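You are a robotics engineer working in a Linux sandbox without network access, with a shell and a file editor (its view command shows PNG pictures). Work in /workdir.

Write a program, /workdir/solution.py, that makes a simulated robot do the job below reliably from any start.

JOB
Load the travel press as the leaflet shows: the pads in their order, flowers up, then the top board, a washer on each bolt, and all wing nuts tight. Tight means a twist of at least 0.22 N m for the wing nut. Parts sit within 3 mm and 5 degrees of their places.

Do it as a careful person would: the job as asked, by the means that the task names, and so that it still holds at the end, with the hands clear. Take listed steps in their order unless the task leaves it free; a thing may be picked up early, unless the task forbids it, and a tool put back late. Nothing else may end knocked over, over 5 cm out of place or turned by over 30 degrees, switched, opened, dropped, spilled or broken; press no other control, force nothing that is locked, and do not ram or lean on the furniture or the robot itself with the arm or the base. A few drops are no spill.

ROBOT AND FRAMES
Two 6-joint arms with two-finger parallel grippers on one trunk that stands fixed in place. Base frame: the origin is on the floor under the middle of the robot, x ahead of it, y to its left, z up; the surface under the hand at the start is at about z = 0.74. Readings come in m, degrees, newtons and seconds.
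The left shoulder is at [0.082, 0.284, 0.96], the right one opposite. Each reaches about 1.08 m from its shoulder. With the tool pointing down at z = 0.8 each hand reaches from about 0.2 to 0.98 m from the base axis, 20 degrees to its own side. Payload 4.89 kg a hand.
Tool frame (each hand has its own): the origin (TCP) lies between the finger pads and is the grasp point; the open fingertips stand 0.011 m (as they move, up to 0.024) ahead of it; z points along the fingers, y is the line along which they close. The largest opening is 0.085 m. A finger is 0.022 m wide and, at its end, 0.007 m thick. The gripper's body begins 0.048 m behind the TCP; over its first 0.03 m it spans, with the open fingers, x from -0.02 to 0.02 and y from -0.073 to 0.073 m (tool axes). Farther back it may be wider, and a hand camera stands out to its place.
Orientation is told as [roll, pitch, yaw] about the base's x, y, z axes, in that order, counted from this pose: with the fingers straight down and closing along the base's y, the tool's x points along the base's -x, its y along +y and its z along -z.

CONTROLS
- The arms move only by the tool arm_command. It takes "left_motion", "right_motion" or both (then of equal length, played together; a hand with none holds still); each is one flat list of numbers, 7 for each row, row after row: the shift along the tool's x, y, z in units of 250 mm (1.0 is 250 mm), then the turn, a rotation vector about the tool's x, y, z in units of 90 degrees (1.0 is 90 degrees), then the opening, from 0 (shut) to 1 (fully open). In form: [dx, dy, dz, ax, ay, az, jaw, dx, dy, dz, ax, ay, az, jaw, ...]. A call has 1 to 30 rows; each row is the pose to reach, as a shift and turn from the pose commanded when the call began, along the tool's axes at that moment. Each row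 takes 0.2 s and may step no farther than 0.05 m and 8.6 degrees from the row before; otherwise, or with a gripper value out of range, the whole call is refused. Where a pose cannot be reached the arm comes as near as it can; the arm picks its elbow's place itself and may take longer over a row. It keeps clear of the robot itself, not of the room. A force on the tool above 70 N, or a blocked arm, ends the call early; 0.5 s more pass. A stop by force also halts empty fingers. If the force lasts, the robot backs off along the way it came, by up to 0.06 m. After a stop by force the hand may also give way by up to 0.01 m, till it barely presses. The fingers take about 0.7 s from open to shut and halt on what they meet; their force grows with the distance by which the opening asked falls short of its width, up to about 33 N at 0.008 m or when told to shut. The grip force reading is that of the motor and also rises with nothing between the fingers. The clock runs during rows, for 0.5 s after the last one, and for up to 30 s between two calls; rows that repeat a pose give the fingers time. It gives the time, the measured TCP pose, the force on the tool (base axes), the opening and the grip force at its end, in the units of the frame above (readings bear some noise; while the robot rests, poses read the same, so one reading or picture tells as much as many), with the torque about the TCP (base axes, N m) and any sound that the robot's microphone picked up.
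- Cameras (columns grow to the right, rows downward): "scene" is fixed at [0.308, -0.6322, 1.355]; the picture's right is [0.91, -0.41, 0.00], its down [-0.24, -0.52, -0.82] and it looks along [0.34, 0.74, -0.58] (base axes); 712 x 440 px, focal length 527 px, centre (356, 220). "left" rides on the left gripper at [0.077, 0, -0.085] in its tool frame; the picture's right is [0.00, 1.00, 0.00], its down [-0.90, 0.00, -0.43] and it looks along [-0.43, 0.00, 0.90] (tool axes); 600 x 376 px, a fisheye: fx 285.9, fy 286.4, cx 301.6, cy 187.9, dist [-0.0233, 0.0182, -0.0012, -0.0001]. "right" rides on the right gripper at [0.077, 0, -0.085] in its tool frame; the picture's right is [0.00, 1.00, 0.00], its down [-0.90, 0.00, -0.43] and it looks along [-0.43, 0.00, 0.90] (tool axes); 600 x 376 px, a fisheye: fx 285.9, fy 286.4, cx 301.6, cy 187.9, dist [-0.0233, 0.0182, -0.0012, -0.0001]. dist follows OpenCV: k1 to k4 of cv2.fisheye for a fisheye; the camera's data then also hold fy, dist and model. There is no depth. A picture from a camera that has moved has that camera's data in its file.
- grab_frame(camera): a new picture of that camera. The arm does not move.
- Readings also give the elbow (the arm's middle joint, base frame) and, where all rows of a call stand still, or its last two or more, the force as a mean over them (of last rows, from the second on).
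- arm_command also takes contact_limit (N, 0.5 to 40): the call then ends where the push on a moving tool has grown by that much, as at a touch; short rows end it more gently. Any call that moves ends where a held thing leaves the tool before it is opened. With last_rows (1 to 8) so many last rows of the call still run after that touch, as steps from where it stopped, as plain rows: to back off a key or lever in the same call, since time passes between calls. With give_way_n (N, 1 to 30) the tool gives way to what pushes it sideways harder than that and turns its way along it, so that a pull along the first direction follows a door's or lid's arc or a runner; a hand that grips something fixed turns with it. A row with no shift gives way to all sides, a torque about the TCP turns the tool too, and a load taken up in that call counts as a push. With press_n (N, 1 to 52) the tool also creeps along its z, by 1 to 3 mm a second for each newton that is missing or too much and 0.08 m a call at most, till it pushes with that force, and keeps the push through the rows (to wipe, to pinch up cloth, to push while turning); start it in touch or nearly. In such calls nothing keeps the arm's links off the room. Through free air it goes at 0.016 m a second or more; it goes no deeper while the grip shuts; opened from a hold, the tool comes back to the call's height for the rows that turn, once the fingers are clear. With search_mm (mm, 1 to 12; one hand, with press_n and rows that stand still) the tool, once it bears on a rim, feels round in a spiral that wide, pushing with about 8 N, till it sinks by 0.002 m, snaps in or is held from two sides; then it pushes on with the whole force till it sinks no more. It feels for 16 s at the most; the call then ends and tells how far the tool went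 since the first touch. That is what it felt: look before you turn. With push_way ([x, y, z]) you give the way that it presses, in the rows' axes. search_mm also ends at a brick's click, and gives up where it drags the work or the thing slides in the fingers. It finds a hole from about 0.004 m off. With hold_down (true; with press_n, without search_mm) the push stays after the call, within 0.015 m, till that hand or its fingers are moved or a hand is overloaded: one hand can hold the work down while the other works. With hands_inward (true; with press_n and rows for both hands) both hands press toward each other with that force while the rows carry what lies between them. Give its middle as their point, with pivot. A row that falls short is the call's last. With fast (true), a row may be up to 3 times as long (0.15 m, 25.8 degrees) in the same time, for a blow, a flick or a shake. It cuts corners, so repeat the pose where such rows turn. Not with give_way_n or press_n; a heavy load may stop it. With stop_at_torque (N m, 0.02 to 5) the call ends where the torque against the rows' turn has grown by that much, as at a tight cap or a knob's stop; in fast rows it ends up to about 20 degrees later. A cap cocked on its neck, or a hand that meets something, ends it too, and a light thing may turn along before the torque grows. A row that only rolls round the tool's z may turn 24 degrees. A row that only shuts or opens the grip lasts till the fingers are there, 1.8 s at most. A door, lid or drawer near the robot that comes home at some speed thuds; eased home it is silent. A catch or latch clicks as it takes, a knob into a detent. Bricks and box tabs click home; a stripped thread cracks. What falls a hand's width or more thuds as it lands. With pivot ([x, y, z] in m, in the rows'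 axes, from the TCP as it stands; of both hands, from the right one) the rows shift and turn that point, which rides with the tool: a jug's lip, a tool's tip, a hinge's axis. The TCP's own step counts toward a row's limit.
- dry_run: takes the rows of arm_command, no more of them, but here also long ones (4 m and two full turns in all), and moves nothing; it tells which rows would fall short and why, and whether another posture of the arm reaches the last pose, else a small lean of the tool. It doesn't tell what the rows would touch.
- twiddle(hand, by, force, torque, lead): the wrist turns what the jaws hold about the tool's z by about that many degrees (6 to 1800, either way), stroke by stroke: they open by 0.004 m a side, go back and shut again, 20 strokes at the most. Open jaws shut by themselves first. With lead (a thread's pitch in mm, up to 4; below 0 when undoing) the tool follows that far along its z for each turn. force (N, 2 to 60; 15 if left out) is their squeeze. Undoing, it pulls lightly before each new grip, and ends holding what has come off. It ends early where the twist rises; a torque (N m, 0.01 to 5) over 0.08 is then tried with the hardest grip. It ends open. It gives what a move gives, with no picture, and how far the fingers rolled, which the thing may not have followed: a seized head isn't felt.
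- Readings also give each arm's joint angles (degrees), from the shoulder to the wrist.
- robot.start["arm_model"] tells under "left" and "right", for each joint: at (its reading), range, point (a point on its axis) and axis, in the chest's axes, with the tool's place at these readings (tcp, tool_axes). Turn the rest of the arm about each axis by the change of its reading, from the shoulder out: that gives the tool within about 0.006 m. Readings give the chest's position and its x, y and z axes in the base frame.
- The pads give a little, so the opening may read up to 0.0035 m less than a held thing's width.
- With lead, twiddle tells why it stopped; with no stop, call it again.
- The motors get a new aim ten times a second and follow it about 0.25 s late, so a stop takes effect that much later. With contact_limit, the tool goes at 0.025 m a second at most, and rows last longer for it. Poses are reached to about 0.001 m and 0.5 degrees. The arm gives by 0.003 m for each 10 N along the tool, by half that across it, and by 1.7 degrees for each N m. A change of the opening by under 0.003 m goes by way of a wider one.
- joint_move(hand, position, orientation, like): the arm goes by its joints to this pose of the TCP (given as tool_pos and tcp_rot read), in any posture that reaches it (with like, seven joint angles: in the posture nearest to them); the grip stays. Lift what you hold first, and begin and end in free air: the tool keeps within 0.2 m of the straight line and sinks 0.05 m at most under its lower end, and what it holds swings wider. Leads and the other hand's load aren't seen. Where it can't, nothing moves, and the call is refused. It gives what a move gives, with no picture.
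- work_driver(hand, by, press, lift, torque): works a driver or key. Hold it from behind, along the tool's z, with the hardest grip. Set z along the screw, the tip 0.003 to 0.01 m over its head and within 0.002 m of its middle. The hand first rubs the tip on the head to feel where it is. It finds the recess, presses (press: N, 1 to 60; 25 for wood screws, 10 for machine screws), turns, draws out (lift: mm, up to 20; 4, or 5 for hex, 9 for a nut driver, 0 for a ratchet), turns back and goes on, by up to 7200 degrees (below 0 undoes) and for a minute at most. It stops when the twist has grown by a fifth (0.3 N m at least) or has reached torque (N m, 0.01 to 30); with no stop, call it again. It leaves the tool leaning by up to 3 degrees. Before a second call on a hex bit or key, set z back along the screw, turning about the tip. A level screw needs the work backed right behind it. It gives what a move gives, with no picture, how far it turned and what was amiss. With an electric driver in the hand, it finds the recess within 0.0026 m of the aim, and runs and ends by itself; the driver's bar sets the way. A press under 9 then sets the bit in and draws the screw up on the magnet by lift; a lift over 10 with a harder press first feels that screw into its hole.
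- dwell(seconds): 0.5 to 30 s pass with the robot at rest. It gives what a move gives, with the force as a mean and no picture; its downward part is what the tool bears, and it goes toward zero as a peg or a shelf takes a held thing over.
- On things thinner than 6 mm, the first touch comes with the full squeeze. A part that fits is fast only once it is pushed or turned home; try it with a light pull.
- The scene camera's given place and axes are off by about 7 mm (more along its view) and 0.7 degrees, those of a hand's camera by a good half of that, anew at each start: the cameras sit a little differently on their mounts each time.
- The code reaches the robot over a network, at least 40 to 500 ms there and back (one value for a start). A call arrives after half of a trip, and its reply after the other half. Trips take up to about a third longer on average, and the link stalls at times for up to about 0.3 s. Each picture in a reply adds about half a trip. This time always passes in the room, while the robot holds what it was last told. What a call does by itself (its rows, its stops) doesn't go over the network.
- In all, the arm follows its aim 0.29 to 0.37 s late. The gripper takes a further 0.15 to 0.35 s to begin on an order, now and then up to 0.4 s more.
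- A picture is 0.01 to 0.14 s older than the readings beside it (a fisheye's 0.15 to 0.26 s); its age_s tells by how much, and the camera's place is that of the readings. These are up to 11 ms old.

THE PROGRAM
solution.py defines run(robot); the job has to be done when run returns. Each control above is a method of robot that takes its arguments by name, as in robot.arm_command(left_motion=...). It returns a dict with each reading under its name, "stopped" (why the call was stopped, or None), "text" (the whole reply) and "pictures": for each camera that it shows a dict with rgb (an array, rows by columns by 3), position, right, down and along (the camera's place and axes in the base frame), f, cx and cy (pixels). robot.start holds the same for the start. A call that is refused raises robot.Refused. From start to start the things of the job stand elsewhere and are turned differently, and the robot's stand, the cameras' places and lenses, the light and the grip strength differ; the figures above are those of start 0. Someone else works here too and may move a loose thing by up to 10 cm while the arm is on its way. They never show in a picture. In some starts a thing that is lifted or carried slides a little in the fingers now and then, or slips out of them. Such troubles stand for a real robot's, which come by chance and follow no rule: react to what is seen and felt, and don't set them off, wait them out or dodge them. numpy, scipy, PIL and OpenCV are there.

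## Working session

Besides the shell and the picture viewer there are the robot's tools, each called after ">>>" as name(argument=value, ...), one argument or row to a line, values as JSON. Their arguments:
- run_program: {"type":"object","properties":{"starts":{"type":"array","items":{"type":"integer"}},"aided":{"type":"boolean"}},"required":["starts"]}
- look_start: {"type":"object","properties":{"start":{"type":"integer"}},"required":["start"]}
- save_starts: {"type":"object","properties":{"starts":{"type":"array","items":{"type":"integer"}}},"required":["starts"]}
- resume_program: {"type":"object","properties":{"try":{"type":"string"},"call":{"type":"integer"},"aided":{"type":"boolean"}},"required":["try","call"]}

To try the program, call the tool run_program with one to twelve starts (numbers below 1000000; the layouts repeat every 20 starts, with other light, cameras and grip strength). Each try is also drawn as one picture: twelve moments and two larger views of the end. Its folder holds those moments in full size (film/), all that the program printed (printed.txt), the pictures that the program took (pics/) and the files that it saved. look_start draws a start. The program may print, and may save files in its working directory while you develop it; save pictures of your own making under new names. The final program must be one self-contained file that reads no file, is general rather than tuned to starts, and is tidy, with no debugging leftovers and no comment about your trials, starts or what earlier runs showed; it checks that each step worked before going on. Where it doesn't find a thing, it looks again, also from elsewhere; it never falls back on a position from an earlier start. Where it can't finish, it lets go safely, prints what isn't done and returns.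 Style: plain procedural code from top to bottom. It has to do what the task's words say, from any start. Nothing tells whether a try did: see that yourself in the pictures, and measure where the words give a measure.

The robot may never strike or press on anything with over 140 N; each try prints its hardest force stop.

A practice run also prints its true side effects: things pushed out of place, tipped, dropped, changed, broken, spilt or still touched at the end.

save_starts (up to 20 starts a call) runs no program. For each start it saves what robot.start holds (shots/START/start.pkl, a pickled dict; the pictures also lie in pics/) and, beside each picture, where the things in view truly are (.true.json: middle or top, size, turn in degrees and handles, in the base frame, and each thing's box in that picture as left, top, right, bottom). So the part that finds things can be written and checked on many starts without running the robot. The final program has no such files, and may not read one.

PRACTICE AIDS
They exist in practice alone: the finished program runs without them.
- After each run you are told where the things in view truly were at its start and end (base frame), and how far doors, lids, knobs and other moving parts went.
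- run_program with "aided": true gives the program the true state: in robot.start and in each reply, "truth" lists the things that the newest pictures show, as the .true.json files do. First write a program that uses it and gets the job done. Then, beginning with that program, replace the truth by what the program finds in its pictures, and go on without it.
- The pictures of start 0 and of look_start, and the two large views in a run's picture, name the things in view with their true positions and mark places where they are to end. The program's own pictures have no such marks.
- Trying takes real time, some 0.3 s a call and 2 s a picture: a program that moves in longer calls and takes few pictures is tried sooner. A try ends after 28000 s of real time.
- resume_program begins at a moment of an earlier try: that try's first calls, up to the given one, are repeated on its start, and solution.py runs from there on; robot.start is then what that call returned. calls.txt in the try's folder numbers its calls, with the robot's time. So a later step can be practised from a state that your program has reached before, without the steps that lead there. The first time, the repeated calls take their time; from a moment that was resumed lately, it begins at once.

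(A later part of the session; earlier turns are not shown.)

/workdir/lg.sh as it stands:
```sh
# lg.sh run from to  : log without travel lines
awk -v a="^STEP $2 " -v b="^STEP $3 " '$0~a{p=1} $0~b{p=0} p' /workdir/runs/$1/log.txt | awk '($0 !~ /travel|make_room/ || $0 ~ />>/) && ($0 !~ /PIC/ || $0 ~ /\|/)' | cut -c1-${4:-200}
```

>>> run_program(
  starts=[53,44,57,56,41,45,49,59,3,0,6,12],
  aided=true,
)

```text
start 53: the program ran to its end; ended at 1791 s after 1036 calls; force stops 0; side effects: none; picture: runs/024_start53/film.png
truly, at the start (base frame, m): green blotting pad middle [0.62, 0.267, 0.775], turned -42.0 degrees; yellow blotting pad middle [0.4, 0.265, 0.775], turned -49.0 degrees; pink blotting pad middle [0.511, 0.376, 0.775], turned -43.0 degrees; blue blotting pad middle [0.509, 0.156, 0.775], turned -47.0 degrees; white blotting pad middle [0.984, -0.098, 0.775], turned -41.0 degrees; travel press top middle [0.866, 0.011, 0.765], turned -45.0 degrees; washer middle [0.755, -0.051, 0.758], turned -45.0 degrees; washer middle [0.802, -0.098, 0.758], turned -45.0 degrees; washer middle [0.849, -0.144, 0.758], turned -45.0 degrees; washer middle [0.895, -0.191, 0.758], turned -45.0 degrees; wing nut middle [0.895, -0.303, 0.759], turned -52.0 degrees; wing nut middle [1.012, -0.212, 0.75], turned 45.0 degrees; wing nut middle [0.74, -0.213, 0.747], turned -71.0 degrees; wing nut middle [0.931, -0.228, 0.759], turned 144.0 degrees; travel press leaflet middle [0.83, 0.385, 0.873], turned -37.0 degrees; travel press work board middle [0.694, 0.086, 0.756], turned -45.0 degrees
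truly, at the end (base frame, m): green blotting pad middle [0.696, 0.085, 0.766], turned -45.0 degrees; yellow blotting pad middle [0.697, 0.086, 0.77], turned -45.0 degrees; pink blotting pad middle [0.695, 0.086, 0.774], turned -45.0 degrees; blue blotting pad middle [0.696, 0.086, 0.778], turned -44.0 degrees; travel press top middle [0.696, 0.087, 0.8], turned -45.0 degrees; washer middle [0.62, 0.086, 0.795], turned -46.0 degrees; washer middle [0.697, 0.163, 0.795], turned -46.0 degrees; washer middle [0.772, 0.087, 0.795], turned -44.0 degrees; washer middle [0.697, 0.011, 0.795], turned -45.0 degrees; wing nut middle [0.696, 0.163, 0.808], turned -176.0 degrees; wing nut middle [0.773, 0.086, 0.808], turned -4.0 degrees; wing nut middle [0.751, -0.212, 0.753], turned -122.0 degrees; wing nut middle [0.62, 0.086, 0.808], turned 2.0 degrees; travel press leaflet middle [0.834, 0.39, 0.873], turned -39.0 degrees
lay_top - the part slipped out of the fingers
letting go - the right arm fell short
start_nut (1, -1) - it does not go over the bolt
start_nut (-1, -1) - the part slipped out of the fingers
start_nut (-1, -1) - no more nuts are in sight
start_nut (-1, -1) - no more nuts are in sight
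start_nut (-1, -1) - no more nuts are in sight
start_nut (-1, -1) - no more nuts are in sight
start_nut (-1, -1) - no more nuts are in sight
Not done (no more nuts are in sight): nut 4, tightening nut 1, tightening nut 2, tightening nut 3, tightening nut 4

start 44: the program ran to its end; ended at 1801 s after 849 calls; force stops 0; side effects: none; picture: runs/024_start44/film.png
truly, at the start (base frame, m): green blotting pad middle [0.677, 0.35, 0.775], turned -87.0 degrees; yellow blotting pad middle [0.52, 0.505, 0.775], turned -94.0 degrees; pink blotting pad middle [0.677, 0.505, 0.775], turned -88.0 degrees; blue blotting pad middle [0.52, 0.35, 0.775], turned -92.0 degrees; white blotting pad middle [0.677, -0.165, 0.775], turned -86.0 degrees; travel press top middle [0.67, -0.005, 0.765], turned -90.0 degrees; washer middle [0.548, 0.03, 0.758], turned -90.0 degrees; washer middle [0.548, -0.036, 0.758], turned -90.0 degrees; washer middle [0.548, -0.102, 0.758], turned -90.0 degrees; washer middle [0.548, -0.168, 0.758], turned -90.0 degrees; wing nut middle [0.431, -0.061, 0.75], turned -63.0 degrees; wing nut middle [0.413, 0.09, 0.75], turned 105.0 degrees; wing nut middle [0.496, 0.049, 0.759], turned 115.0 degrees; wing nut middle [0.489, -0.028, 0.759], turned 132.0 degrees; travel press base middle [0.602, 0.17, 0.777], turned -90.0 degrees; travel press work board middle [0.602, 0.17, 0.756], turned -90.0 degrees
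truly, at the end (base frame, m): green blotting pad middle [0.601, 0.172, 0.766], turned -94.0 degrees; yellow blotting pad middle [0.601, 0.172, 0.77], turned -94.0 degrees; pink blotting pad middle [0.6, 0.172, 0.774], turned -94.0 degrees; blue blotting pad middle [0.6, 0.169, 0.778], turned -94.0 degrees; white blotting pad middle [0.6, 0.169, 0.782], turned -94.0 degrees; travel press top middle [0.6, 0.171, 0.8], turned -95.0 degrees; washer middle [0.543, 0.121, 0.795], turned -87.0 degrees; washer middle [0.551, 0.228, 0.795], turned -90.0 degrees; washer middle [0.658, 0.221, 0.795], turned -95.0 degrees; washer middle [0.65, 0.113, 0.795], turned -102.0 degrees; wing nut middle [0.551, 0.228, 0.806], turned 40.0 degrees; wing nut middle [0.65, 0.113, 0.806], turned -137.0 degrees; wing nut middle [0.659, 0.22, 0.806], turned -157.0 degrees; wing nut middle [0.543, 0.121, 0.806], turned -134.0 degrees; travel press work board middle [0.602, 0.17, 0.756], turned -90.0 degrees; travel press base middle [0.601, 0.171, 0.777], turned -94.0 degrees

start 57: the program ran to its end; ended at 1641 s after 791 calls; force stops 0; side effects: none; picture: runs/024_start57/film.png
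truly, at the start (base frame, m): green blotting pad middle [0.627, 0.3, 0.775], turned -87.0 degrees; yellow blotting pad middle [0.47, 0.455, 0.775], turned -94.0 degrees; pink blotting pad middle [0.627, 0.455, 0.775], turned -88.0 degrees; blue blotting pad middle [0.47, 0.3, 0.775], turned -92.0 degrees; white blotting pad middle [0.627, -0.215, 0.775], turned -86.0 degrees; travel press top middle [0.62, -0.055, 0.765], turned -90.0 degrees; washer middle [0.498, -0.02, 0.758], turned -90.0 degrees; washer middle [0.498, -0.086, 0.758], turned -90.0 degrees; washer middle [0.498, -0.152, 0.758], turned -90.0 degrees; washer middle [0.498, -0.218, 0.758], turned -90.0 degrees; wing nut middle [0.358, -0.184, 0.75], turned 102.0 degrees; wing nut middle [0.483, -0.316, 0.751], turned -107.0 degrees; wing nut middle [0.434, -0.152, 0.759], turned -5.0 degrees; wing nut middle [0.553, -0.175, 0.759], turned -82.0 degrees; travel press base middle [0.552, 0.12, 0.777], turned -90.0 degrees; travel press leaflet middle [0.865, 0.229, 0.873], turned -94.0 degrees
truly, at the end (base frame, m): green blotting pad middle [0.556, 0.122, 0.766], turned -99.0 degrees; yellow blotting pad middle [0.555, 0.123, 0.77], turned -99.0 degrees; pink blotting pad middle [0.555, 0.123, 0.774], turned -99.0 degrees; blue blotting pad middle [0.554, 0.119, 0.778], turned -99.0 degrees; white blotting pad middle [0.554, 0.119, 0.782], turned -99.0 degrees; travel press top middle [0.555, 0.121, 0.8], turned -99.0 degrees; washer middle [0.493, 0.077, 0.795], turned -107.0 degrees; washer middle [0.616, 0.166, 0.795], turned -99.0 degrees; washer middle [0.51, 0.183, 0.795], turned -93.0 degrees; washer middle [0.6, 0.06, 0.795], turned -107.0 degrees; wing nut middle [0.493, 0.076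, 0.806], turned -155.0 degrees; wing nut middle [0.6, 0.06, 0.806], turned 53.0 degrees; wing nut middle [0.617, 0.166, 0.806], turned 85.0 degrees; wing nut middle [0.51, 0.183, 0.806], turned 7.0 degrees

start 56: the program ran to its end; ended at 1556 s after 803 calls; force stops 0; side effects: none; picture: runs/024_start56/film.png
truly, at the start (base frame, m): green blotting pad middle [0.627, 0.35, 0.775], turned -87.0 degrees; yellow blotting pad middle [0.47, 0.505, 0.775], turned -94.0 degrees; pink blotting pad middle [0.627, 0.505, 0.775], turned -88.0 degrees; blue blotting pad middle [0.47, 0.35, 0.775], turned -92.0 degrees; white blotting pad middle [0.627, -0.165, 0.775], turned -86.0 degrees; travel press top middle [0.599, -0.013, 0.765], turned 178.0 degrees; washer middle [0.498, 0.03, 0.758], turned -90.0 degrees; washer middle [0.498, -0.036, 0.758], turned -90.0 degrees; washer middle [0.498, -0.102, 0.758], turned -90.0 degrees; washer middle [0.498, -0.168, 0.758], turned -90.0 degrees; wing nut middle [0.433, 0.263, 0.759], turned -147.0 degrees; wing nut middle [0.41, 0.117, 0.759], turned 71.0 degrees; wing nut middle [0.677, 0.109, 0.759], turned 15.0 degrees; wing nut middle [0.403, -0.218, 0.759], turned 172.0 degrees; travel press work board middle [0.552, 0.17, 0.756], turned -90.0 degrees; travel press base middle [0.552, 0.17, 0.777], turned -90.0 degrees
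truly, at the end (base frame, m): green blotting pad middle [0.552, 0.174, 0.766], turned -97.0 degrees; yellow blotting pad middle [0.552, 0.174, 0.77], turned -97.0 degrees; pink blotting pad middle [0.552, 0.172, 0.774], turned -97.0 degrees; blue blotting pad middle [0.551, 0.17, 0.778], turned -98.0 degrees; travel press top middle [0.551, 0.173, 0.8], turned 83.0 degrees; washer middle [0.599, 0.113, 0.795], turned -103.0 degrees; washer middle [0.505, 0.231, 0.795], turned -95.0 degrees; washer middle [0.492, 0.126, 0.795], turned -100.0 degrees; washer middle [0.611, 0.219, 0.795], turned -98.0 degrees; wing nut middle [0.612, 0.219, 0.806], turned -7.0 degrees; wing nut middle [0.492, 0.125, 0.806], turned -139.0 degrees; wing nut middle [0.599, 0.112, 0.806], turned 40.0 degrees; wing nut middle [0.505, 0.232, 0.806], turned -143.0 degrees; travel press work board middle [0.552, 0.17, 0.756], turned -90.0 degrees; travel press base middle [0.552, 0.172, 0.777], turned -97.0 degrees

start 41: the program ran to its end; ended at 1534 s after 803 calls; force stops 0; side effects: none; picture: runs/024_start41/film.png
truly, at the start (base frame, m): green blotting pad middle [0.677, 0.3, 0.775], turned -87.0 degrees; yellow blotting pad middle [0.52, 0.455, 0.775], turned -94.0 degrees; pink blotting pad middle [0.677, 0.455, 0.775], turned -88.0 degrees; blue blotting pad middle [0.52, 0.3, 0.775], turned -92.0 degrees; white blotting pad middle [0.677, -0.215, 0.775], turned -86.0 degrees; travel press top middle [0.67, -0.055, 0.765], turned -90.0 degrees; washer middle [0.548, -0.02, 0.758], turned -90.0 degrees; washer middle [0.548, -0.086, 0.758], turned -90.0 degrees; washer middle [0.548, -0.152, 0.758], turned -90.0 degrees; washer middle [0.548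, -0.218, 0.758], turned -90.0 degrees; wing nut middle [0.406, -0.214, 0.75], turned -68.0 degrees; wing nut middle [0.49, -0.198, 0.759], turned -39.0 degrees; wing nut middle [0.443, 0.09, 0.759], turned -22.0 degrees; wing nut middle [0.574, -0.28, 0.759], turned 83.0 degrees; travel press work board middle [0.602, 0.12, 0.756], turned -90.0 degrees; travel press base middle [0.602, 0.12, 0.777], turned -90.0 degrees
truly, at the end (base frame, m): green blotting pad middle [0.602, 0.123, 0.766], turned -97.0 degrees; yellow blotting pad middle [0.603, 0.123, 0.77], turned -97.0 degrees; pink blotting pad middle [0.601, 0.12, 0.774], turned -96.0 degrees; blue blotting pad middle [0.6, 0.121, 0.778], turned -96.0 degrees; travel press top middle [0.601, 0.121, 0.8], turned -97.0 degrees; washer middle [0.542, 0.075, 0.795], turned -91.0 degrees; washer middle [0.555, 0.181, 0.795], turned -86.0 degrees; washer middle [0.649, 0.062, 0.795], turned -89.0 degrees; washer middle [0.661, 0.169, 0.795], turned -97.0 degrees; wing nut middle [0.649, 0.061, 0.806], turned 46.0 degrees; wing nut middle [0.542, 0.074, 0.806], turned 30.0 degrees; wing nut middle [0.662, 0.169, 0.806], turned 67.0 degrees; wing nut middle [0.554, 0.181, 0.806], turned -149.0 degrees
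lay_pad yellow - it does not lie square on the press

start 45: the program ran to its end; ended at 1538 s after 833 calls; force stops 0; side effects: none; picture: runs/024_start45/film.png
truly, at the start (base frame, m): green blotting pad middle [0.577, 0.2, 0.775], turned -87.0 degrees; yellow blotting pad middle [0.42, 0.355, 0.775], turned -94.0 degrees; pink blotting pad middle [0.577, 0.355, 0.775], turned -88.0 degrees; blue blotting pad middle [0.42, 0.2, 0.775], turned -92.0 degrees; white blotting pad middle [0.577, -0.315, 0.775], turned -86.0 degrees; travel press top middle [0.57, -0.155, 0.765], turned -90.0 degrees; washer middle [0.448, -0.12, 0.758], turned -90.0 degrees; washer middle [0.448, -0.186, 0.758], turned -90.0 degrees; washer middle [0.448, -0.252, 0.758], turned -90.0 degrees; washer middle [0.448, -0.318, 0.758], turned -90.0 degrees; wing nut middle [0.4, -0.399, 0.759], turned 20.0 degrees; wing nut middle [0.372, -0.259, 0.759], turned -103.0 degrees; wing nut middle [0.619, -0.417, 0.75], turned 164.0 degrees; wing nut middle [0.312, 0.01, 0.75], turned -97.0 degrees; travel press base middle [0.502, 0.02, 0.777], turned -90.0 degrees; travel press work board middle [0.502, 0.02, 0.756], turned -90.0 degrees
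truly, at the end (base frame, m): green blotting pad middle [0.503, 0.024, 0.766], turned -93.0 degrees; yellow blotting pad middle [0.503, 0.024, 0.77], turned -93.0 degrees; pink blotting pad middle [0.503, 0.024, 0.774], turned -93.0 degrees; blue blotting pad middle [0.503, 0.021, 0.778], turned -94.0 degrees; travel press top middle [0.503, 0.023, 0.8], turned -94.0 degrees; washer middle [0.445, -0.027, 0.795], turned -87.0 degrees; washer middle [0.561, 0.073, 0.795], turned -114.0 degrees; washer middle [0.553, -0.035, 0.795], turned -91.0 degrees; washer middle [0.452, 0.079, 0.795], turned -84.0 degrees; wing nut middle [0.56, 0.073, 0.806], turned 159.0 degrees; wing nut middle [0.452, 0.08, 0.806], turned 40.0 degrees; wing nut middle [0.445, -0.028, 0.806], turned -164.0 degrees; wing nut middle [0.553, -0.035, 0.806], turned 32.0 degrees
start_nut (-1, -1) - it does not go over the bolt

start 49: the program ran to its end; ended at 1692 s after 923 calls; force stops 0; side effects: none; picture: runs/024_start49/film.png
truly, at the start (base frame, m): green blotting pad middle [0.627, 0.3, 0.775], turned -87.0 degrees; yellow blotting pad middle [0.47, 0.455, 0.775], turned -94.0 degrees; pink blotting pad middle [0.627, 0.455, 0.775], turned -88.0 degrees; blue blotting pad middle [0.47, 0.3, 0.775], turned -92.0 degrees; white blotting pad middle [0.627, -0.215, 0.775], turned -86.0 degrees; travel press top middle [0.62, -0.055, 0.765], turned -90.0 degrees; washer middle [0.498, -0.02, 0.758], turned -90.0 degrees; washer middle [0.498, -0.086, 0.758], turned -90.0 degrees; washer middle [0.498, -0.152, 0.758], turned -90.0 degrees; washer middle [0.498, -0.218, 0.758], turned -90.0 degrees; wing nut middle [0.441, 0.207, 0.759], turned -72.0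 degrees; wing nut middle [0.639, -0.319, 0.747], turned -39.0 degrees; wing nut middle [0.442, -0.189, 0.759], turned -49.0 degrees; wing nut middle [0.443, -0.316, 0.75], turned 3.0 degrees; travel press work board middle [0.552, 0.12, 0.756], turned -90.0 degrees; travel press base middle [0.552, 0.12, 0.777], turned -90.0 degrees
truly, at the end (base frame, m): green blotting pad middle [0.55, 0.131, 0.766], turned -101.0 degrees; yellow blotting pad middle [0.55, 0.131, 0.77], turned -101.0 degrees; pink blotting pad middle [0.55, 0.13, 0.774], turned -101.0 degrees; blue blotting pad middle [0.549, 0.128, 0.778], turned -101.0 degrees; travel press top middle [0.55, 0.13, 0.8], turned -102.0 degrees; washer middle [0.487, 0.087, 0.795], turned -94.0 degrees; washer middle [0.508, 0.192, 0.795], turned -94.0 degrees; washer middle [0.593, 0.066, 0.795], turned -99.0 degrees; washer middle [0.614, 0.172, 0.795], turned -104.0 degrees; wing nut middle [0.614, 0.171, 0.806], turned 11.0 degrees; wing nut middle [0.487, 0.087, 0.806], turned 17.0 degrees; wing nut middle [0.508, 0.193, 0.806], turned -14.0 degrees; wing nut middle [0.593, 0.066, 0.806], turned -149.0 degrees
lay_top - the fingers met something on the way down
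start_nut (-1, -1) - it does not go over the bolt

start 59: the program ran to its end; ended at 1018 s after 566 calls; force stops 0; side effects: none; picture: runs/024_start59/film.png
truly, at the start (base frame, m): green blotting pad middle [0.677, 0.35, 0.775], turned -87.0 degrees; yellow blotting pad middle [0.52, 0.505, 0.775], turned -94.0 degrees; pink blotting pad middle [0.677, 0.505, 0.775], turned -88.0 degrees; blue blotting pad middle [0.52, 0.35, 0.775], turned -92.0 degrees; white blotting pad middle [0.677, -0.165, 0.775], turned -86.0 degrees; travel press top middle [0.67, -0.005, 0.765], turned -90.0 degrees; washer middle [0.548, 0.03, 0.758], turned -90.0 degrees; washer middle [0.548, -0.036, 0.758], turned -90.0 degrees; washer middle [0.548, -0.102, 0.758], turned -90.0 degrees; washer middle [0.548, -0.168, 0.758], turned -90.0 degrees; wing nut middle [0.417, -0.145, 0.75], turned 8.0 degrees; wing nut middle [0.456, -0.268, 0.75], turned 98.0 degrees; wing nut middle [0.671, -0.267, 0.75], turned 174.0 degrees; wing nut middle [0.593, -0.199, 0.759], turned 120.0 degrees; travel press work board middle [0.602, 0.17, 0.756], turned -90.0 degrees; travel press base middle [0.602, 0.17, 0.777], turned -90.0 degrees
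truly, at the end (base frame, m): green blotting pad middle [0.605, 0.151, 0.792], turned -90.0 degrees; yellow blotting pad middle [0.52, 0.505, 0.775], turned -94.0 degrees; pink blotting pad middle [0.677, 0.505, 0.775], turned -88.0 degrees; blue blotting pad middle [0.52, 0.35, 0.775], turned -92.0 degrees; white blotting pad middle [0.677, -0.165, 0.775], turned -86.0 degrees; travel press top middle [0.67, -0.005, 0.765], turned -90.0 degrees; washer middle [0.548, 0.03, 0.758], turned -90.0 degrees; washer middle [0.548, -0.036, 0.758], turned -90.0 degrees; washer middle [0.548, -0.102, 0.758], turned -90.0 degrees; washer middle [0.548, -0.168, 0.758], turned -90.0 degrees; wing nut middle [0.417, -0.145, 0.75], turned 8.0 degrees; wing nut middle [0.456, -0.268, 0.75], turned 98.0 degrees; wing nut middle [0.671, -0.267, 0.75], turned 174.0 degrees; wing nut middle [0.593, -0.199, 0.759], turned 120.0 degrees; travel press work board middle [0.602, 0.17, 0.756], turned -90.0 degrees; travel press base middle [0.602, 0.17, 0.777], turned -90.0 degrees
lay_pad green - the part slipped out of the fingers
lay_pad green - it is not in sight
lay_pad green - it is not in sight
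lay_pad green - it is not in sight
lay_pad green - it is not in sight
lay_pad green - it is not in sight
Not done (it is not in sight): the green pad, the yellow pad, the pink pad, the blue pad, the white pad, the top board, washer 1, washer 2, washer 3, washer 4, nut 1, nut 2, nut 3, nut 4, tightening nut 1, tightening nut 2, tightening nut 3, tightening nut 4

start 3: the program ran to its end; ended at 864 s after 474 calls; force stops 0; side effects: none; picture: runs/024_start3/film.png
truly, at the start (base frame, m): green blotting pad middle [0.677, 0.2, 0.775], turned -87.0 degrees; yellow blotting pad middle [0.52, 0.355, 0.775], turned -94.0 degrees; pink blotting pad middle [0.677, 0.355, 0.775], turned -88.0 degrees; blue blotting pad middle [0.52, 0.2, 0.775], turned -92.0 degrees; white blotting pad middle [0.677, -0.315, 0.775], turned -86.0 degrees; travel press top middle [0.67, -0.155, 0.765], turned -90.0 degrees; washer middle [0.548, -0.12, 0.758], turned -90.0 degrees; washer middle [0.548, -0.186, 0.758], turned -90.0 degrees; washer middle [0.548, -0.252, 0.758], turned -90.0 degrees; washer middle [0.548, -0.318, 0.758], turned -90.0 degrees; wing nut middle [0.617, -0.248, 0.759], turned -176.0 degrees; wing nut middle [0.478, -0.32, 0.759], turned -113.0 degrees; wing nut middle [0.542, -0.072, 0.759], turned 0.0 degrees; wing nut middle [0.477, -0.073, 0.759], turned -120.0 degrees; travel press base middle [0.602, 0.02, 0.777], turned -90.0 degrees; travel press work board middle [0.602, 0.02, 0.756], turned -90.0 degrees
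truly, at the end (base frame, m): green blotting pad middle [0.603, 0.022, 0.766], turned -91.0 degrees; yellow blotting pad middle [0.601, 0.02, 0.77], turned -91.0 degrees; pink blotting pad middle [0.603, 0.02, 0.774], turned -90.0 degrees; blue blotting pad middle [0.603, 0.018, 0.778], turned -89.0 degrees; white blotting pad middle [0.602, 0.018, 0.781], turned -91.0 degrees; travel press top middle [0.603, 0.019, 0.799], turned -90.0 degrees; washer middle [0.548, -0.12, 0.758], turned -90.0 degrees; washer middle [0.548, -0.186, 0.758], turned -90.0 degrees; washer middle [0.548, -0.252, 0.758], turned -90.0 degrees; washer middle [0.548, -0.318, 0.758], turned -90.0 degrees; wing nut middle [0.617, -0.248, 0.759], turned -176.0 degrees; wing nut middle [0.478, -0.32, 0.759], turned -113.0 degrees; wing nut middle [0.542, -0.072, 0.759], turned 0.0 degrees; wing nut middle [0.477, -0.073, 0.759], turned -120.0 degrees; travel press base middle [0.602, 0.02, 0.777], turned -90.0 degrees; travel press work board middle [0.602, 0.02, 0.756], turned -90.0 degrees
lay_pad green - the part slipped out of the fingers
lay_pad yellow - the part slipped out of the fingers
lay_pad pink - the part slipped out of the fingers
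lay_pad blue - the part slipped out of the fingers
lay_pad white - the part slipped out of the fingers
lay_top - the part slipped out of the fingers

start 0: the program ran to its end; ended at 1111 s after 722 calls; force stops 0; side effects: none; picture: runs/024_start0/film.png
truly, at the start (base frame, m): green blotting pad middle [0.727, 0.3, 0.775], turned -87.0 degrees; yellow blotting pad middle [0.57, 0.455, 0.775], turned -94.0 degrees; pink blotting pad middle [0.727, 0.455, 0.775], turned -88.0 degrees; blue blotting pad middle [0.57, 0.3, 0.775], turned -92.0 degrees; white blotting pad middle [0.727, -0.215, 0.775], turned -86.0 degrees; travel press top middle [0.72, -0.055, 0.765], turned -90.0 degrees; washer middle [0.598, -0.02, 0.758], turned -90.0 degrees; washer middle [0.598, -0.086, 0.758], turned -90.0 degrees; washer middle [0.598, -0.152, 0.758], turned -90.0 degrees; washer middle [0.598, -0.218, 0.758], turned -90.0 degrees; wing nut middle [0.519, 0.16, 0.759], turned 35.0 degrees; wing nut middle [0.667, -0.298, 0.759], turned 136.0 degrees; wing nut middle [0.483, -0.082, 0.75], turned -114.0 degrees; wing nut middle [0.503, 0.031, 0.759], turned -100.0 degrees; travel press work board middle [0.652, 0.12, 0.756], turned -90.0 degrees; travel press base middle [0.652, 0.12, 0.777], turned -90.0 degrees
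truly, at the end (base frame, m): green blotting pad middle [0.652, 0.122, 0.766], turned -90.0 degrees; yellow blotting pad middle [0.652, 0.122, 0.77], turned -90.0 degrees; pink blotting pad middle [0.652, 0.121, 0.774], turned -91.0 degrees; blue blotting pad middle [0.652, 0.118, 0.778], turned -92.0 degrees; travel press top middle [0.652, 0.119, 0.799], turned -90.0 degrees; washer middle [0.598, -0.02, 0.758], turned -90.0 degrees; washer middle [0.598, -0.086, 0.758], turned -90.0 degrees; washer middle [0.706, 0.174, 0.794], turned -90.0 degrees; washer middle [0.605, -0.254, 0.75], turned 87.0 degrees; wing nut middle [0.519, 0.16, 0.759], turned 35.0 degrees; wing nut middle [0.667, -0.298, 0.759], turned 136.0 degrees; wing nut middle [0.483, -0.082, 0.75], turned -114.0 degrees; wing nut middle [0.503, 0.031, 0.759], turned -100.0 degrees
lay_washer (1, 1) - the part slipped out of the fingers
lay_washer (1, 1) - the fingers missed the part
lay_washer (-1, 1) - the fingers missed the part
lay_washer (-1, 1) - the fingers missed the part
lay_washer (-1, 1) - the fingers missed the part
lay_washer (-1, 1) - the fingers missed the part
lay_washer (-1, 1) - the fingers missed the part
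lay_washer (-1, 1) - the fingers missed the part
Not done (the fingers missed the part): washer 2, washer 3, washer 4, nut 1, nut 2, nut 3, nut 4, tightening nut 1, tightening nut 2, tightening nut 3, tightening nut 4

start 6: the program ran to its end; ended at 1110 s after 704 calls; force stops 0; side effects: none; picture: runs/024_start6/film.png
truly, at the start (base frame, m): green blotting pad middle [0.627, 0.2, 0.775], turned -87.0 degrees; yellow blotting pad middle [0.47, 0.355, 0.775], turned -94.0 degrees; pink blotting pad middle [0.627, 0.355, 0.775], turned -88.0 degrees; blue blotting pad middle [0.47, 0.2, 0.775], turned -92.0 degrees; white blotting pad middle [0.627, -0.315, 0.775], turned -86.0 degrees; travel press top middle [0.62, -0.155, 0.765], turned -90.0 degrees; washer middle [0.498, -0.12, 0.758], turned -90.0 degrees; washer middle [0.498, -0.186, 0.758], turned -90.0 degrees; washer middle [0.498, -0.252, 0.758], turned -90.0 degrees; washer middle [0.498, -0.318, 0.758], turned -90.0 degrees; wing nut middle [0.494, -0.391, 0.759], turned -58.0 degrees; wing nut middle [0.428, 0.021, 0.759], turned -123.0 degrees; wing nut middle [0.423, -0.147, 0.759], turned 170.0 degrees; wing nut middle [0.404, -0.316, 0.759], turned -88.0 degrees; travel press work board middle [0.552, 0.02, 0.756], turned -90.0 degrees; travel press base middle [0.552, 0.02, 0.777], turned -90.0 degrees
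truly, at the end (base frame, m): green blotting pad middle [0.552, 0.021, 0.766], turned -89.0 degrees; yellow blotting pad middle [0.552, 0.018, 0.77], turned -90.0 degrees; pink blotting pad middle [0.552, 0.018, 0.774], turned -90.0 degrees; blue blotting pad middle [0.552, 0.018, 0.778], turned -90.0 degrees; travel press top middle [0.552, 0.02, 0.799], turned -90.0 degrees; washer middle [0.498, -0.12, 0.758], turned -90.0 degrees; washer middle [0.499, -0.164, 0.75], turned -91.0 degrees; washer middle [0.606, 0.074, 0.794], turned -90.0 degrees; washer middle [0.498, -0.306, 0.755], turned -92.0 degrees; wing nut middle [0.494, -0.391, 0.759], turned -58.0 degrees; wing nut middle [0.428, 0.021, 0.759], turned -123.0 degrees; wing nut middle [0.423, -0.147, 0.759], turned 170.0 degrees; wing nut middle [0.404, -0.316, 0.759], turned -88.0 degrees
lay_pad yellow - it met a bolt
lay_washer (1, 1) - the part slipped out of the fingers
lay_washer (-1, 1) - the part slipped out of the fingers
lay_washer (-1, 1) - the fingers missed the part
lay_washer (-1, 1) - the fingers missed the part
lay_washer (-1, 1) - the fingers missed the part
lay_washer (-1, 1) - the fingers missed the part
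lay_washer (-1, 1) - the fingers missed the part
Not done (the fingers missed the part): washer 2, washer 3, washer 4, nut 1, nut 2, nut 3, nut 4, tightening nut 1, tightening nut 2, tightening nut 3, tightening nut 4

start 12: the program ran to its end; ended at 819 s after 585 calls; force stops 0; side effects: none; picture: runs/024_start12/film.png
truly, at the start (base frame, m): green blotting pad middle [0.577, 0.3, 0.775], turned -87.0 degrees; yellow blotting pad middle [0.42, 0.455, 0.775], turned -94.0 degrees; pink blotting pad middle [0.577, 0.455, 0.775], turned -88.0 degrees; blue blotting pad middle [0.42, 0.3, 0.775], turned -92.0 degrees; white blotting pad middle [0.577, -0.215, 0.775], turned -86.0 degrees; travel press top middle [0.57, -0.055, 0.765], turned -90.0 degrees; washer middle [0.448, -0.02, 0.758], turned -90.0 degrees; washer middle [0.448, -0.086, 0.758], turned -90.0 degrees; washer middle [0.448, -0.152, 0.758], turned -90.0 degrees; washer middle [0.448, -0.218, 0.758], turned -90.0 degrees; wing nut middle [0.344, 0.022, 0.759], turned 158.0 degrees; wing nut middle [0.343, 0.107, 0.759], turned -109.0 degrees; wing nut middle [0.534, -0.325, 0.747], turned -3.0 degrees; wing nut middle [0.502, -0.238, 0.759], turned -110.0 degrees; travel press work board middle [0.502, 0.12, 0.756], turned -90.0 degrees; travel press base middle [0.502, 0.12, 0.777], turned -90.0 degrees
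truly, at the end (base frame, m): green blotting pad middle [0.502, 0.12, 0.766], turned -90.0 degrees; yellow blotting pad middle [0.502, 0.122, 0.77], turned -90.0 degrees; pink blotting pad middle [0.502, 0.121, 0.774], turned -90.0 degrees; blue blotting pad middle [0.502, 0.122, 0.778], turned -91.0 degrees; travel press top middle [0.503, 0.12, 0.799], turned -90.0 degrees; washer middle [0.448, -0.02, 0.758], turned -90.0 degrees; washer middle [0.448, -0.085, 0.758], turned -89.0 degrees; washer middle [0.448, -0.152, 0.758], turned -90.0 degrees; washer middle [0.527, -0.178, 0.75], turned -91.0 degrees; wing nut middle [0.344, 0.022, 0.759], turned 158.0 degrees; wing nut middle [0.343, 0.107, 0.759], turned -109.0 degrees; wing nut middle [0.534, -0.325, 0.747], turned -3.0 degrees; wing nut middle [0.502, -0.238, 0.759], turned -110.0 degrees
lay_washer (1, 1) - the part slipped out of the fingers
lay_washer (1, 1) - the fingers missed the part
lay_washer (1, 1) - the fingers missed the part
lay_washer (1, 1) - the fingers missed the part
lay_washer (1, 1) - the fingers missed the part
lay_washer (1, 1) - the fingers missed the part
Not done (the fingers missed the part): washer 1, washer 2, washer 3, washer 4, nut 1, nut 2, nut 3, nut 4, tightening nut 1, tightening nut 2, tightening nut 3, tightening nut 4
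```

```bash
cd /workdir; sh lg.sh 024_start59 2 3 230 | head -50
```

```text
STEP 2 lay_pad ('green',) call 61
   = locate_sheet [[0.6769, 0.3499, 3.0016], 0.028]  3.1s
   = choose_hold {'hand': 'right', 'side': 90, 'roll': 1, 'turn': 0, 'slope': 45, 'tilt': 27, 'offset': -0.018, 'depth': 0.016, 'swing': 0}  0.6s
69 122.4 lay_pad/take_pad/sink r [699.1,278.7,787.1] [45.0,-0.2,2.9] [-0.3,-0.5,0.1] T -0.04 o 30.6 0.1  
70 124.2 lay_pad/take_pad r [697.0,294.8,787.2] [44.9,-0.2,2.9] [-0.2,-0.3,-0.4] T 0.02 o 30.6 0.0  
71 126.4 lay_pad/take_pad r [696.6,294.0,823.8] [61.3,0.0,2.6] [0.2,1.0,1.7] T -0.16 o 3.9 36.1  | green[676,354,792]-87,27
72 128.4 lay_pad/take_pad r [696.7,294.1,824.2] [61.3,0.0,3.0] [0.5,1.7,1.6] T -0.05 o 3.9 41.0  | green[676,355,792]-87,28
73 129.4 lay_pad/take_pad/grasp r [696.7,294.1,824.2] [61.4,0.0,3.0] [0.3,1.0,1.5] T -0.02 o 3.9 40.8  
74 130.8 lay_pad/take_pad r [697.0,294.2,853.3] [60.9,-0.2,3.1] [-0.5,0.2,0.0] T -0.04 o 3.9 40.4  | green[676,354,820]-87,29
   = see_press True [0.6019, 0.1699, 0.0931] 0.4s
81 143.3 lay_pad/set_pad_down r [619.3,113.3,884.0] [60.0,-0.1,0.1] [-0.1,0.3,-0.1] T 0.01 o 0.1 36.0  | green[605,150,792]-90,25
PRINT lay_pad green - the part slipped out of the fingers
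82 144.1 withdraw/travel/make_room/steer r [619.4,113.2,884.2] [60.1,-0.1,0.0] [0.9,-0.1,-0.2] T 0.0 o 0.1 35.4 >> stopped in row 1 (right hand): the held thing left the tool; the commanded pose is now the measured one 
slid 0.40228474140167236 [-0.0261 -0.028  -2.9815]
92 166.5 lay_pad/take_pad/draw_back/sink l [664.4,335.3,797.5] [-0.2,0.0,46.6] [-0.4,0.3,0.6] T -0.02 o 28.7 0.1  
93 169.3 lay_pad/take_pad/draw_back l [689.9,362.3,796.7] [0.0,0.1,49.7] [-1.3,-1.5,3.6] T -0.02 o 28.7 0.4  
94 171.1 lay_pad/take_pad/draw_back l [689.3,361.8,815.7] [0.0,0.0,49.7] [0.3,0.0,-0.2] T -0.01 o 28.7 0.1  
slid 0.4080430269241333 [-0.026  -0.028  -2.9815]
102 185.5 lay_pad/take_pad/draw_back/sink l [665.3,335.0,796.7] [-0.1,-0.1,47.3] [0.0,0.1,0.3] T 0.01 o 28.0 0.0  
103 188.3 lay_pad/take_pad/draw_back l [690.4,362.4,796.9] [0.0,0.1,50.2] [-2.7,-1.8,6.4] T 0.03 o 28.0 0.8  
104 190.1 lay_pad/take_pad/draw_back l [691.1,363.3,814.9] [0.0,0.0,50.2] [0.1,-0.4,-0.2] T -0.01 o 28.0 0.0  
slid 0.4094361662864685 [-0.028  -0.028  -2.9815]
112 204.7 lay_pad/take_pad/draw_back/sink l [663.5,336.3,796.6] [-0.1,-0.1,45.2] [0.1,0.3,1.2] T 0.01 o 27.9 0.5 >> TOUCH 
113 207.5 lay_pad/take_pad/draw_back l [691.0,363.3,796.7] [0.0,0.0,48.0] [-1.2,-3.3,6.3] T 0.0 o 27.9 0.0  | green[605,151,792]-90,25
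114 209.2 lay_pad/take_pad/draw_back l [690.8,364.5,815.2] [0.0,-0.2,48.0] [0.0,0.4,-0.2] T -0.01 o 27.9 0.0  
slid 0.4022197723388672 [-0.026  -0.028  -2.9815]
122 223.9 lay_pad/take_pad/draw_back/sink l [663.5,335.7,796.6] [-0.1,-0.2,47.2] [-0.8,-0.3,1.7] T 0.03 o 28.0 0.3  
123 226.7 lay_pad/take_pad/draw_back l [690.0,363.7,796.6] [0.0,0.0,49.9] [-1.4,-1.5,4.0] T -0.01 o 28.0 0.5  
124 228.4 lay_pad/take_pad/draw_back l [690.9,364.5,814.3] [-0.1,-0.2,49.9] [-0.5,-0.5,0.5] T 0.0 o 28.0 0.1  
slid 0.4190882444381714 [-0.028  -0.028  -2.9815]
132 243.6 lay_pad/take_pad/draw_back/sink l [662.6,335.4,796.6] [0.0,-0.3,45.2] [0.0,0.7,-0.2] T -0.01 o 28.5 0.0 >> TOUCH 
133 246.4 lay_pad/take_pad/draw_back l [690.1,362.8,796.5] [0.0,0.0,48.2] [-2.5,-3.3,6.1] T 0.01 o 28.5 0.3  
134 248.2 lay_pad/take_pad/draw_back l [690.7,363.6,815.3] [0.0,-0.2,48.2] [0.1,-1.2,-0.4] T 0.01 o 28.5 0.0  
PRINT lay_pad green - it is not in sight
slid 0.4111584424972534 [-0.028  -0.028  -2.9815]
188 341.2 lay_pad/take_pad/draw_back/sink l [662.9,335.2,796.7] [0.0,-0.4,44.9] [0.0,-0.4,0.1] T -0.01 o 28.3 0.2 >> TOUCH 
189 344.0 lay_pad/take_pad/draw_back l [689.9,362.2,796.6] [-0.1,-0.2,48.1] [-2.5,-2.2,6.2] T 0.04 o 28.3 0.2  
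190 345.8 lay_pad/take_pad/draw_back l [690.9,363.7,815.8] [-0.3,-0.5,48.1] [0.2,0.0,-0.2] T 0.02 o 28.3 0.0  
slid 0.40135979652404785 [-0.026  -0.028  -2.9815]
198 360.8 lay_pad/take_pad/draw_back/sink l [665.0,337.0,796.9] [0.0,0.0,47.0] [-0.2,0.1,1.3] T 0.03 o 28.0 0.0  
199 363.6 lay_pad/take_pad/draw_back l [689.7,364.9,796.5] [0.0,0.2,49.9] [-1.3,-2.2,3.2] T 0.03 o 28.0 0.2  
200 365.4 lay_pad/take_pad/draw_back l [690.4,365.6,815.4] [0.0,0.2,49.9] [-0.1,0.0,0.3] T -0.01 o 28.0 0.0  
slid 0.38833779096603394 [-0.026  -0.028  -2.9815]
208 380.1 lay_pad/take_pad/draw_back/sink l [663.5,336.0,797.1] [0.0,-0.2,47.2] [0.2,0.4,-0.3] T 0.03 o 28.2 0.1  
209 382.9 lay_pad/take_pad/draw_back l [688.9,363.4,796.6] [0.0,0.0,50.1] [-2.5,-2.8,6.5] T 0.01 o 28.2 0.5  
210 384.7 lay_pad/take_pad/draw_back l [689.2,363.1,816.0] [-0.1,-0.1,50.1] [-0.3,-0.2,0.1] T -0.02 o 28.2 0.1  
slid 0.41342777013778687 [-0.026  -0.028  -2.9815]
218 399.2 lay_pad/take_pad/draw_back/sink l [664.9,336.4,796.9] [0.0,-0.3,47.2] [0.0,-1.3,0.5] T -0.01 o 28.4 0.1  
219 402.2 lay_pad/take_pad/draw_back l [691.2,364.6,796.6] [-0.1,-0.2,50.2] [-0.5,-1.5,2.8] T 0.03 o 28.4 0.3  
220 404.0 lay_pad/take_pad/draw_back l [691.7,365.1,815.0] [-0.1,-0.2,50.1] [-0.1,-0.7,0.7] T 0.03 o 28.4 0.0  
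```

```bash
cd /workdir && sh lg.sh 024_start12 8 9 200 | head -48
```

```text
STEP 8 lay_washer ((1, 1),) call 258
   = see_washer [0.7997, [[0.4481, -0.2178, 0.7576], [-0.1, -1.2, 0.0]]]  0.6s
274 418.5 lay_washer/pick_up/come_down/sink r [448.1,-216.4,776.4] [0.0,0.0,0.1] [-0.8,-0.3,-0.4] T -0.01 o 36.5 0.0  
275 419.4 lay_washer/pick_up/come_down/centre r [448.2,-218.4,777.4] [0.0,0.0,0.1] [0.1,0.5,1.3] T -0.02 o 36.5 0.1  
276 420.7 lay_washer/pick_up/grasp r [448.2,-218.4,777.5] [0.0,0.0,0.1] [0.1,0.1,-0.1] T -0.01 o 23.9 26.7  | washe[448,-218,758]-90,1
277 422.2 lay_washer/pick_up r [447.4,-218.7,808.0] [0.0,0.0,0.1] [-0.5,-0.5,0.2] T -0.03 o 23.9 26.8  | washe[447,-219,789]-90,1
DROP [-0.0045  0.008 ] -0.0
278 423.1 lay_washer/pick_up r [443.8,-209.6,807.8] [0.0,0.0,0.1] [-0.2,0.7,-0.1] T 0.0 o 23.9 26.9  | washe[443,-210,789]-90,1
279 425.5 lay_washer/pick_up r [443.8,-209.7,807.7] [0.0,0.0,0.1] [-0.5,0.4,0.4] T -0.01 o 32.5 0.1  | washe[443,-201,750]-90,0
280 427.0 lay_washer/pick_up r [443.8,-209.7,807.7] [0.0,0.0,0.1] [0.4,0.3,-0.1] T 0.02 o 0.2 18.7  
PRINT lay_washer (1, 1) - the part slipped out of the fingers
281 428.5 let_go r [443.4,-211.7,884.3] [0.1,-0.1,0.1] [-0.5,-0.4,0.8] T -0.02 o 0.2 19.3  
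   = see_press True [0.502, 0.12, -0.2222] 0.4s
   = note_metal None [[[0.4411, -0.1979, 0.758], [0.4425, -0.155, 0.747], [0.4425, -0.0174, 0.747], [0.4473, -0.0854, 0.758]], [[0.3434, 0.0195, 0.753], [0.5005, -0.2352, 0.753], [0.5258, -0.3127, 0.7
   = see_washer [0.8897, [[0.4434, -0.2008, 0.7496], [0.2, -0.3, 0.0]]]  0.5s
332 DRY lay_washer/first_allowed/allowed right hand would fall short: row 11, 12, 13, 14, 15 (row 11: the arm would meet the other arm; short by 0.01 m and 0.0 degrees; no clear posture reaches the la
336 496.5 lay_washer/pick_up/come_down/sink r [442.7,-201.1,777.6] [0.1,0.0,89.9] [-0.4,0.4,-0.5] T 0.02 o 36.0 0.0  
337 498.4 lay_washer/pick_up/come_down/sink r [442.6,-200.1,771.9] [0.1,0.0,89.9] [-0.1,0.7,0.6] T 0.02 o 36.0 0.0 >> TOUCH 
338 499.9 lay_washer/pick_up/grasp r [442.8,-200.0,774.8] [0.0,0.0,89.9] [-0.9,-0.3,8.0] T 0.0 o 0.3 17.2  | washe[444,-201,750]-90,0
339 501.6 lay_washer/pick_up/grasp/release r [442.7,-200.0,775.2] [0.1,0.0,89.9] [-0.6,0.9,1.5] T 0.0 o 10.0 0.0  | washe[445,-201,750]-90,0
PRINT lay_washer (1, 1) - the fingers missed the part
340 503.6 let_go r [442.0,-199.2,883.6] [0.1,0.0,89.9] [0.0,-0.7,0.9] T -0.02 o 10.0 0.1  
   = see_press True [0.502, 0.1203, -0.1959] 0.3s
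   = note_metal None [[[0.4453, -0.2023, 0.747], [0.4477, -0.1527, 0.758], [0.4425, -0.0179, 0.747], [0.4425, -0.0859, 0.747]], [[0.3424, 0.0198, 0.753], [0.502, -0.2355, 0.753], [0.5268, -0.3131, 0.7
   = see_washer [0.8989, [[0.4452, -0.2006, 0.7499], [0.6, -0.3, -0.0]]]  0.4s
391 DRY lay_washer/first_allowed/allowed right hand would fall short: row 11, 12, 13, 14, 15 (row 11: the arm would meet the other arm; short by 0.012 m and 0.0 degrees; no clear posture reaches the l
395 571.0 lay_washer/pick_up/come_down/centre r [444.6,-200.2,798.1] [0.0,0.0,90.0] [-0.1,-0.1,-0.4] T 0.0 o 35.5 0.0  
396 572.9 lay_washer/pick_up/come_down/sink r [445.7,-200.6,777.8] [0.0,0.1,90.0] [0.1,1.1,-0.2] T 0.0 o 35.5 0.1  
397 575.0 lay_washer/pick_up/come_down/sink r [445.0,-201.5,772.0] [0.0,0.0,90.0] [0.0,0.0,0.5] T 0.02 o 35.5 0.0 >> TOUCH 
398 576.5 lay_washer/pick_up/grasp r [444.7,-201.4,774.7] [0.0,0.0,90.0] [-2.5,-0.5,8.8] T 0.01 o 0.0 17.5  
399 578.3 lay_washer/pick_up/grasp/release r [444.6,-201.4,775.1] [0.0,0.0,90.0] [-0.2,0.1,1.2] T 0.0 o 10.1 0.0  
PRINT lay_washer (1, 1) - the fingers missed the part
400 580.2 let_go r [445.1,-201.5,883.6] [0.0,0.0,90.0] [0.3,0.0,0.7] T 0.02 o 10.1 0.1  
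   = see_press True [0.5023, 0.1204, -0.1184] 0.3s
   = note_metal None [[[0.4407, -0.1975, 0.758], [0.4424, -0.1551, 0.747], [0.4424, -0.0175, 0.747], [0.4464, -0.0855, 0.758]], [[0.3433, 0.0189, 0.753], [0.5003, -0.2367, 0.753], [0.3418, 0.1044, 0.7
   = see_washer [0.899, [[0.4427, -0.2004, 0.7497], [0.0, -0.2, 0.0]]]  0.4s
451 DRY lay_washer/first_allowed/allowed right hand would fall short: row 11, 12, 13, 14, 15 (row 11: the arm would meet the other arm; short by 0.013 m and 0.0 degrees; no clear posture reaches the l
455 649.5 lay_washer/pick_up/come_down/sink r [441.9,-199.3,777.4] [0.2,0.1,90.0] [-0.6,-0.9,-0.3] T 0.02 o 36.4 0.0  
456 650.5 lay_washer/pick_up/come_down/centre r [443.2,-200.1,777.4] [0.2,0.1,90.0] [0.2,-0.2,0.8] T -0.01 o 36.4 0.0  
457 652.5 lay_washer/pick_up/come_down/sink r [442.9,-201.0,772.0] [0.2,0.1,90.0] [0.4,-0.2,-0.1] T -0.03 o 36.4 0.1 >> TOUCH 
458 654.0 lay_washer/pick_up/grasp r [442.6,-201.0,774.8] [0.2,0.1,90.0] [-2.5,0.2,8.0] T 0.02 o 0.1 17.2  | washe[443,-200,750]-90,0
459 655.9 lay_washer/pick_up/grasp/release r [442.3,-201.0,775.3] [0.2,0.1,90.0] [0.2,0.8,2.1] T -0.01 o 10.0 0.1  | washe[444,-200,750]-89,0
PRINT lay_washer (1, 1) - the fingers missed the part
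460 657.8 let_go r [444.7,-200.8,884.3] [0.1,0.0,90.0] [-0.5,-0.6,-0.8] T 0.0 o 10.0 0.1  
   = see_press True [0.5022, 0.1204, -0.1374] 0.3s
   = note_metal None [[[0.4443, -0.2018, 0.747], [0.4475, -0.1522, 0.758], [0.4507, -0.0178, 0.747], [0.4423, -0.0858, 0.747]], [[0.3426, 0.0197, 0.753], [0.5009, -0.2368, 0.753], [0.5266, -0.3126, 0.
   = see_washer [0.9128, [[0.4445, -0.2003, 0.7497], [-0.2, -0.2, 0.0]]]  0.5s
511 DRY lay_washer/first_allowed/allowed right hand would fall short: row 11, 12, 13, 14, 15 (row 11: the arm would meet the other arm; short by 0.012 m and 0.0 degrees; no clear posture reaches the l
```

```bash
cd /workdir && for f in runs/0{09,10,11,12,13,14,15,16,17,18,19,20,21,24}_*/log.txt; do [ -f $f ] && grep -q "slipped out" $f && ! grep -q "^MODE [pm]" $f && { echo == $f; grep -B3 "PRINT.*slipped out" $f | cut -c1-190; }; done 2>/dev/null
```

```text
== runs/015_start12/log.txt
585 1008.4 start_nut/stand_nut/pick_up/come_down/sink r [534.0,-334.4,765.5] [-0.1,-15.0,87.8] [0.1,-0.3,-0.2] T 0.0 o 49.4 0.2  
586 1010.3 start_nut/stand_nut/pick_up/grasp r [535.5,-335.4,770.5] [0.1,-14.9,87.7] [1.2,-1.3,12.2] T 0.04 o 25.2 26.9  | wing[531,-326,751]-7,93
587 1011.8 start_nut/stand_nut/pick_up r [532.6,-335.3,794.5] [-0.1,-15.0,87.7] [0.6,0.1,0.3] T -0.03 o 18.0 26.7  | wing[530,-327,776]-29,83
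PRINT start_nut (1, -1) - the part slipped out of the fingers
== runs/015_start15/log.txt
383 589.3 lay_washer/pick_up/come_down/sink r [447.9,-152.2,780.3] [0.2,0.0,-0.2] [0.5,0.5,-1.2] T 0.0 o 36.4 0.0  
384 590.6 lay_washer/pick_up/grasp r [448.8,-152.5,780.6] [0.2,0.0,-0.2] [0.0,-0.5,-0.7] T 0.02 o 24.0 31.6  | washe[448,-152,758]-90,2
385 592.0 lay_washer/pick_up r [448.4,-151.6,798.1] [0.2,0.1,-0.2] [0.2,-1.0,-0.1] T -0.01 o 0.1 25.9 >> stopped in row 4 (right hand): the held thing left the tool; the commanded pose is no
PRINT lay_washer (-1, -1) - the part slipped out of the fingers
== runs/015_start19/log.txt
424 840.1 start_nut/seat/sink r [656.8,223.9,842.6] [0.1,0.0,178.4] [-0.6,0.9,0.6] T 0.0 o 38.9 26.7 >> TOUCH 
425 841.5 start_nut/seat r [653.6,224.4,844.2] [0.1,0.0,178.4] [0.9,-0.1,0.4] T -0.02 o 38.9 27.2  
426 843.2 start_nut/seat/sink r [653.7,223.3,843.0] [0.0,0.0,178.4] [-0.6,-3.6,1.2] T -0.01 o 19.9 1.7 >> TOUCH | green[605,175,766]-84,0 pink[606,173,774]-83,0 blue[604,175,778]-85,0 white[
PRINT start_nut (1, 1) - the part slipped out of the fingers
== runs/016_start13/log.txt
70 149.8 lay_pad/take_pad/grasp l [661.6,228.6,824.7] [-62.9,0.1,-132.2] [0.3,-0.1,-1.5] T -0.01 o 4.0 32.3  | green[609,276,788]-42,27
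71 151.3 lay_pad/take_pad l [661.9,229.3,856.3] [-62.9,0.1,-132.2] [-0.2,0.2,-0.5] T 0.0 o 4.0 32.9  | green[609,277,820]-42,27
73 158.6 lay_pad/travel l [562.3,219.1,890.5] [-57.6,-2.6,43.8] [-0.1,1.1,-0.7] T -0.06 o 0.1 28.9 >> stopped in row 30 (left hand): the held thing left the tool; the commanded pose is now t
PRINT lay_pad green - the part slipped out of the fingers
== runs/017_start9/log.txt
214 1230.0 start_nut/take_nut/stand_nut/put_aside/pick_up/come_down/sink r [564.0,-5.0,772.3] [-0.3,-14.9,41.0] [0.2,0.1,0.1] T 0.01 o 49.0 0.0 >> TOUCH 
215 1232.0 start_nut/take_nut/stand_nut/put_aside/pick_up/grasp r [563.9,-5.0,773.8] [-0.2,-15.1,41.1] [-1.2,1.6,5.1] T -0.01 o 38.0 26.0  
216 1233.3 start_nut/take_nut/stand_nut/put_aside/pick_up r [563.2,-5.7,784.0] [-0.4,-15.0,41.1] [-0.9,0.4,0.4] T -0.02 o 0.0 9.6 >> stopped in row 4 (right hand): the held thing left the to
PRINT start_nut (-1, -1) - the part slipped out of the fingers
== runs/018_start26/log.txt
104 219.2 lay_pad/take_pad l [484.7,416.0,815.0] [-69.0,-0.2,-4.1] [-0.7,-0.5,-0.1] T -0.03 o 10.2 0.1  | yello[470,353,788]-94,21
105 221.0 lay_pad/take_pad/grasp l [484.7,416.0,815.0] [-69.0,-0.2,-4.1] [0.2,0.2,-0.7] T 0.02 o 4.0 33.8  | yello[470,352,790]-94,21
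106 222.6 lay_pad/take_pad l [484.3,416.2,845.0] [-69.0,-0.2,-4.1] [0.2,-0.2,-0.8] T 0.01 o 0.0 30.5  | yello[473,329,776]-105,4
PRINT lay_pad yellow - the part slipped out of the fingers
== runs/021_start13/log.txt
292 601.6 lay_pad/take_pad/grasp r [477.1,338.8,825.7] [63.2,0.4,-42.7] [-0.6,0.5,0.0] T 0.0 o 3.7 32.5 >> stops so far: 3, the hardest at 77 N 
293 603.3 lay_pad/take_pad r [477.1,338.5,855.1] [63.1,0.4,-42.7] [-0.2,-1.2,-0.3] T -0.01 o 3.7 31.9 >> stops so far: 3, the hardest at 77 N | pink[526,391,814]-43,31
295 605.8 lay_pad/set_pad_down/travel/steer r [490.5,282.2,890.4] [63.0,0.0,-43.3] [0.7,-0.3,-0.3] T -0.04 o 0.0 26.1 >> stops so far: 3, the hardest at 77 N ; stopped in row 7 (right hand):
PRINT lay_pad pink - the part slipped out of the fingers
== runs/024_start53/log.txt
244 418.6 lay_top/fit_top/pick_up/grasp r [866.0,10.8,785.9] [-0.5,0.0,-44.8] [-0.1,-0.9,1.0] T 0.02 o 16.3 28.8  
245 420.2 lay_top/fit_top/pick_up r [866.7,10.2,815.3] [-0.5,0.0,-44.9] [-0.2,0.3,0.3] T 0.0 o 15.6 0.1  | top[867,10,765]-45,0
246 421.4 lay_top/fit_top r [867.5,10.3,832.0] [-0.8,0.1,-44.9] [0.9,-0.1,-1.1] T 0.01 o 0.0 22.4 >> stopped in row 3 (right hand): the held thing left the tool; the commanded pose is now th
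PRINT lay_top - the part slipped out of the fingers
--
710 1261.2 start_nut/take_nut/stand_nut/put_aside/pick_up/come_down/sink r [733.1,-215.6,765.1] [0.3,-24.9,19.9] [0.7,0.2,0.5] T 0.01 o 49.3 0.2 >> TOUCH 
711 1263.4 start_nut/take_nut/stand_nut/put_aside/pick_up/grasp r [732.6,-215.5,765.7] [0.2,-24.9,20.0] [-0.5,0.5,2.5] T 0.05 o 38.3 28.4  
712 1264.6 start_nut/take_nut/stand_nut/put_aside/pick_up r [733.3,-216.6,772.6] [0.3,-24.7,20.0] [0.0,-0.5,-0.9] T 0.01 o 0.2 18.7 >> stopped in row 3 (right hand): the held thing left the 
PRINT start_nut (-1, -1) - the part slipped out of the fingers
== runs/024_start59/log.txt
80 PIC s017_left_locate_press.pkl 
   = see_press True [0.6019, 0.1699, 0.0931] 0.4s
81 143.3 lay_pad/set_pad_down r [619.3,113.3,884.0] [60.0,-0.1,0.1] [-0.1,0.3,-0.1] T 0.01 o 0.1 36.0  | green[605,150,792]-90,25
PRINT lay_pad green - the part slipped out of the fingers
```

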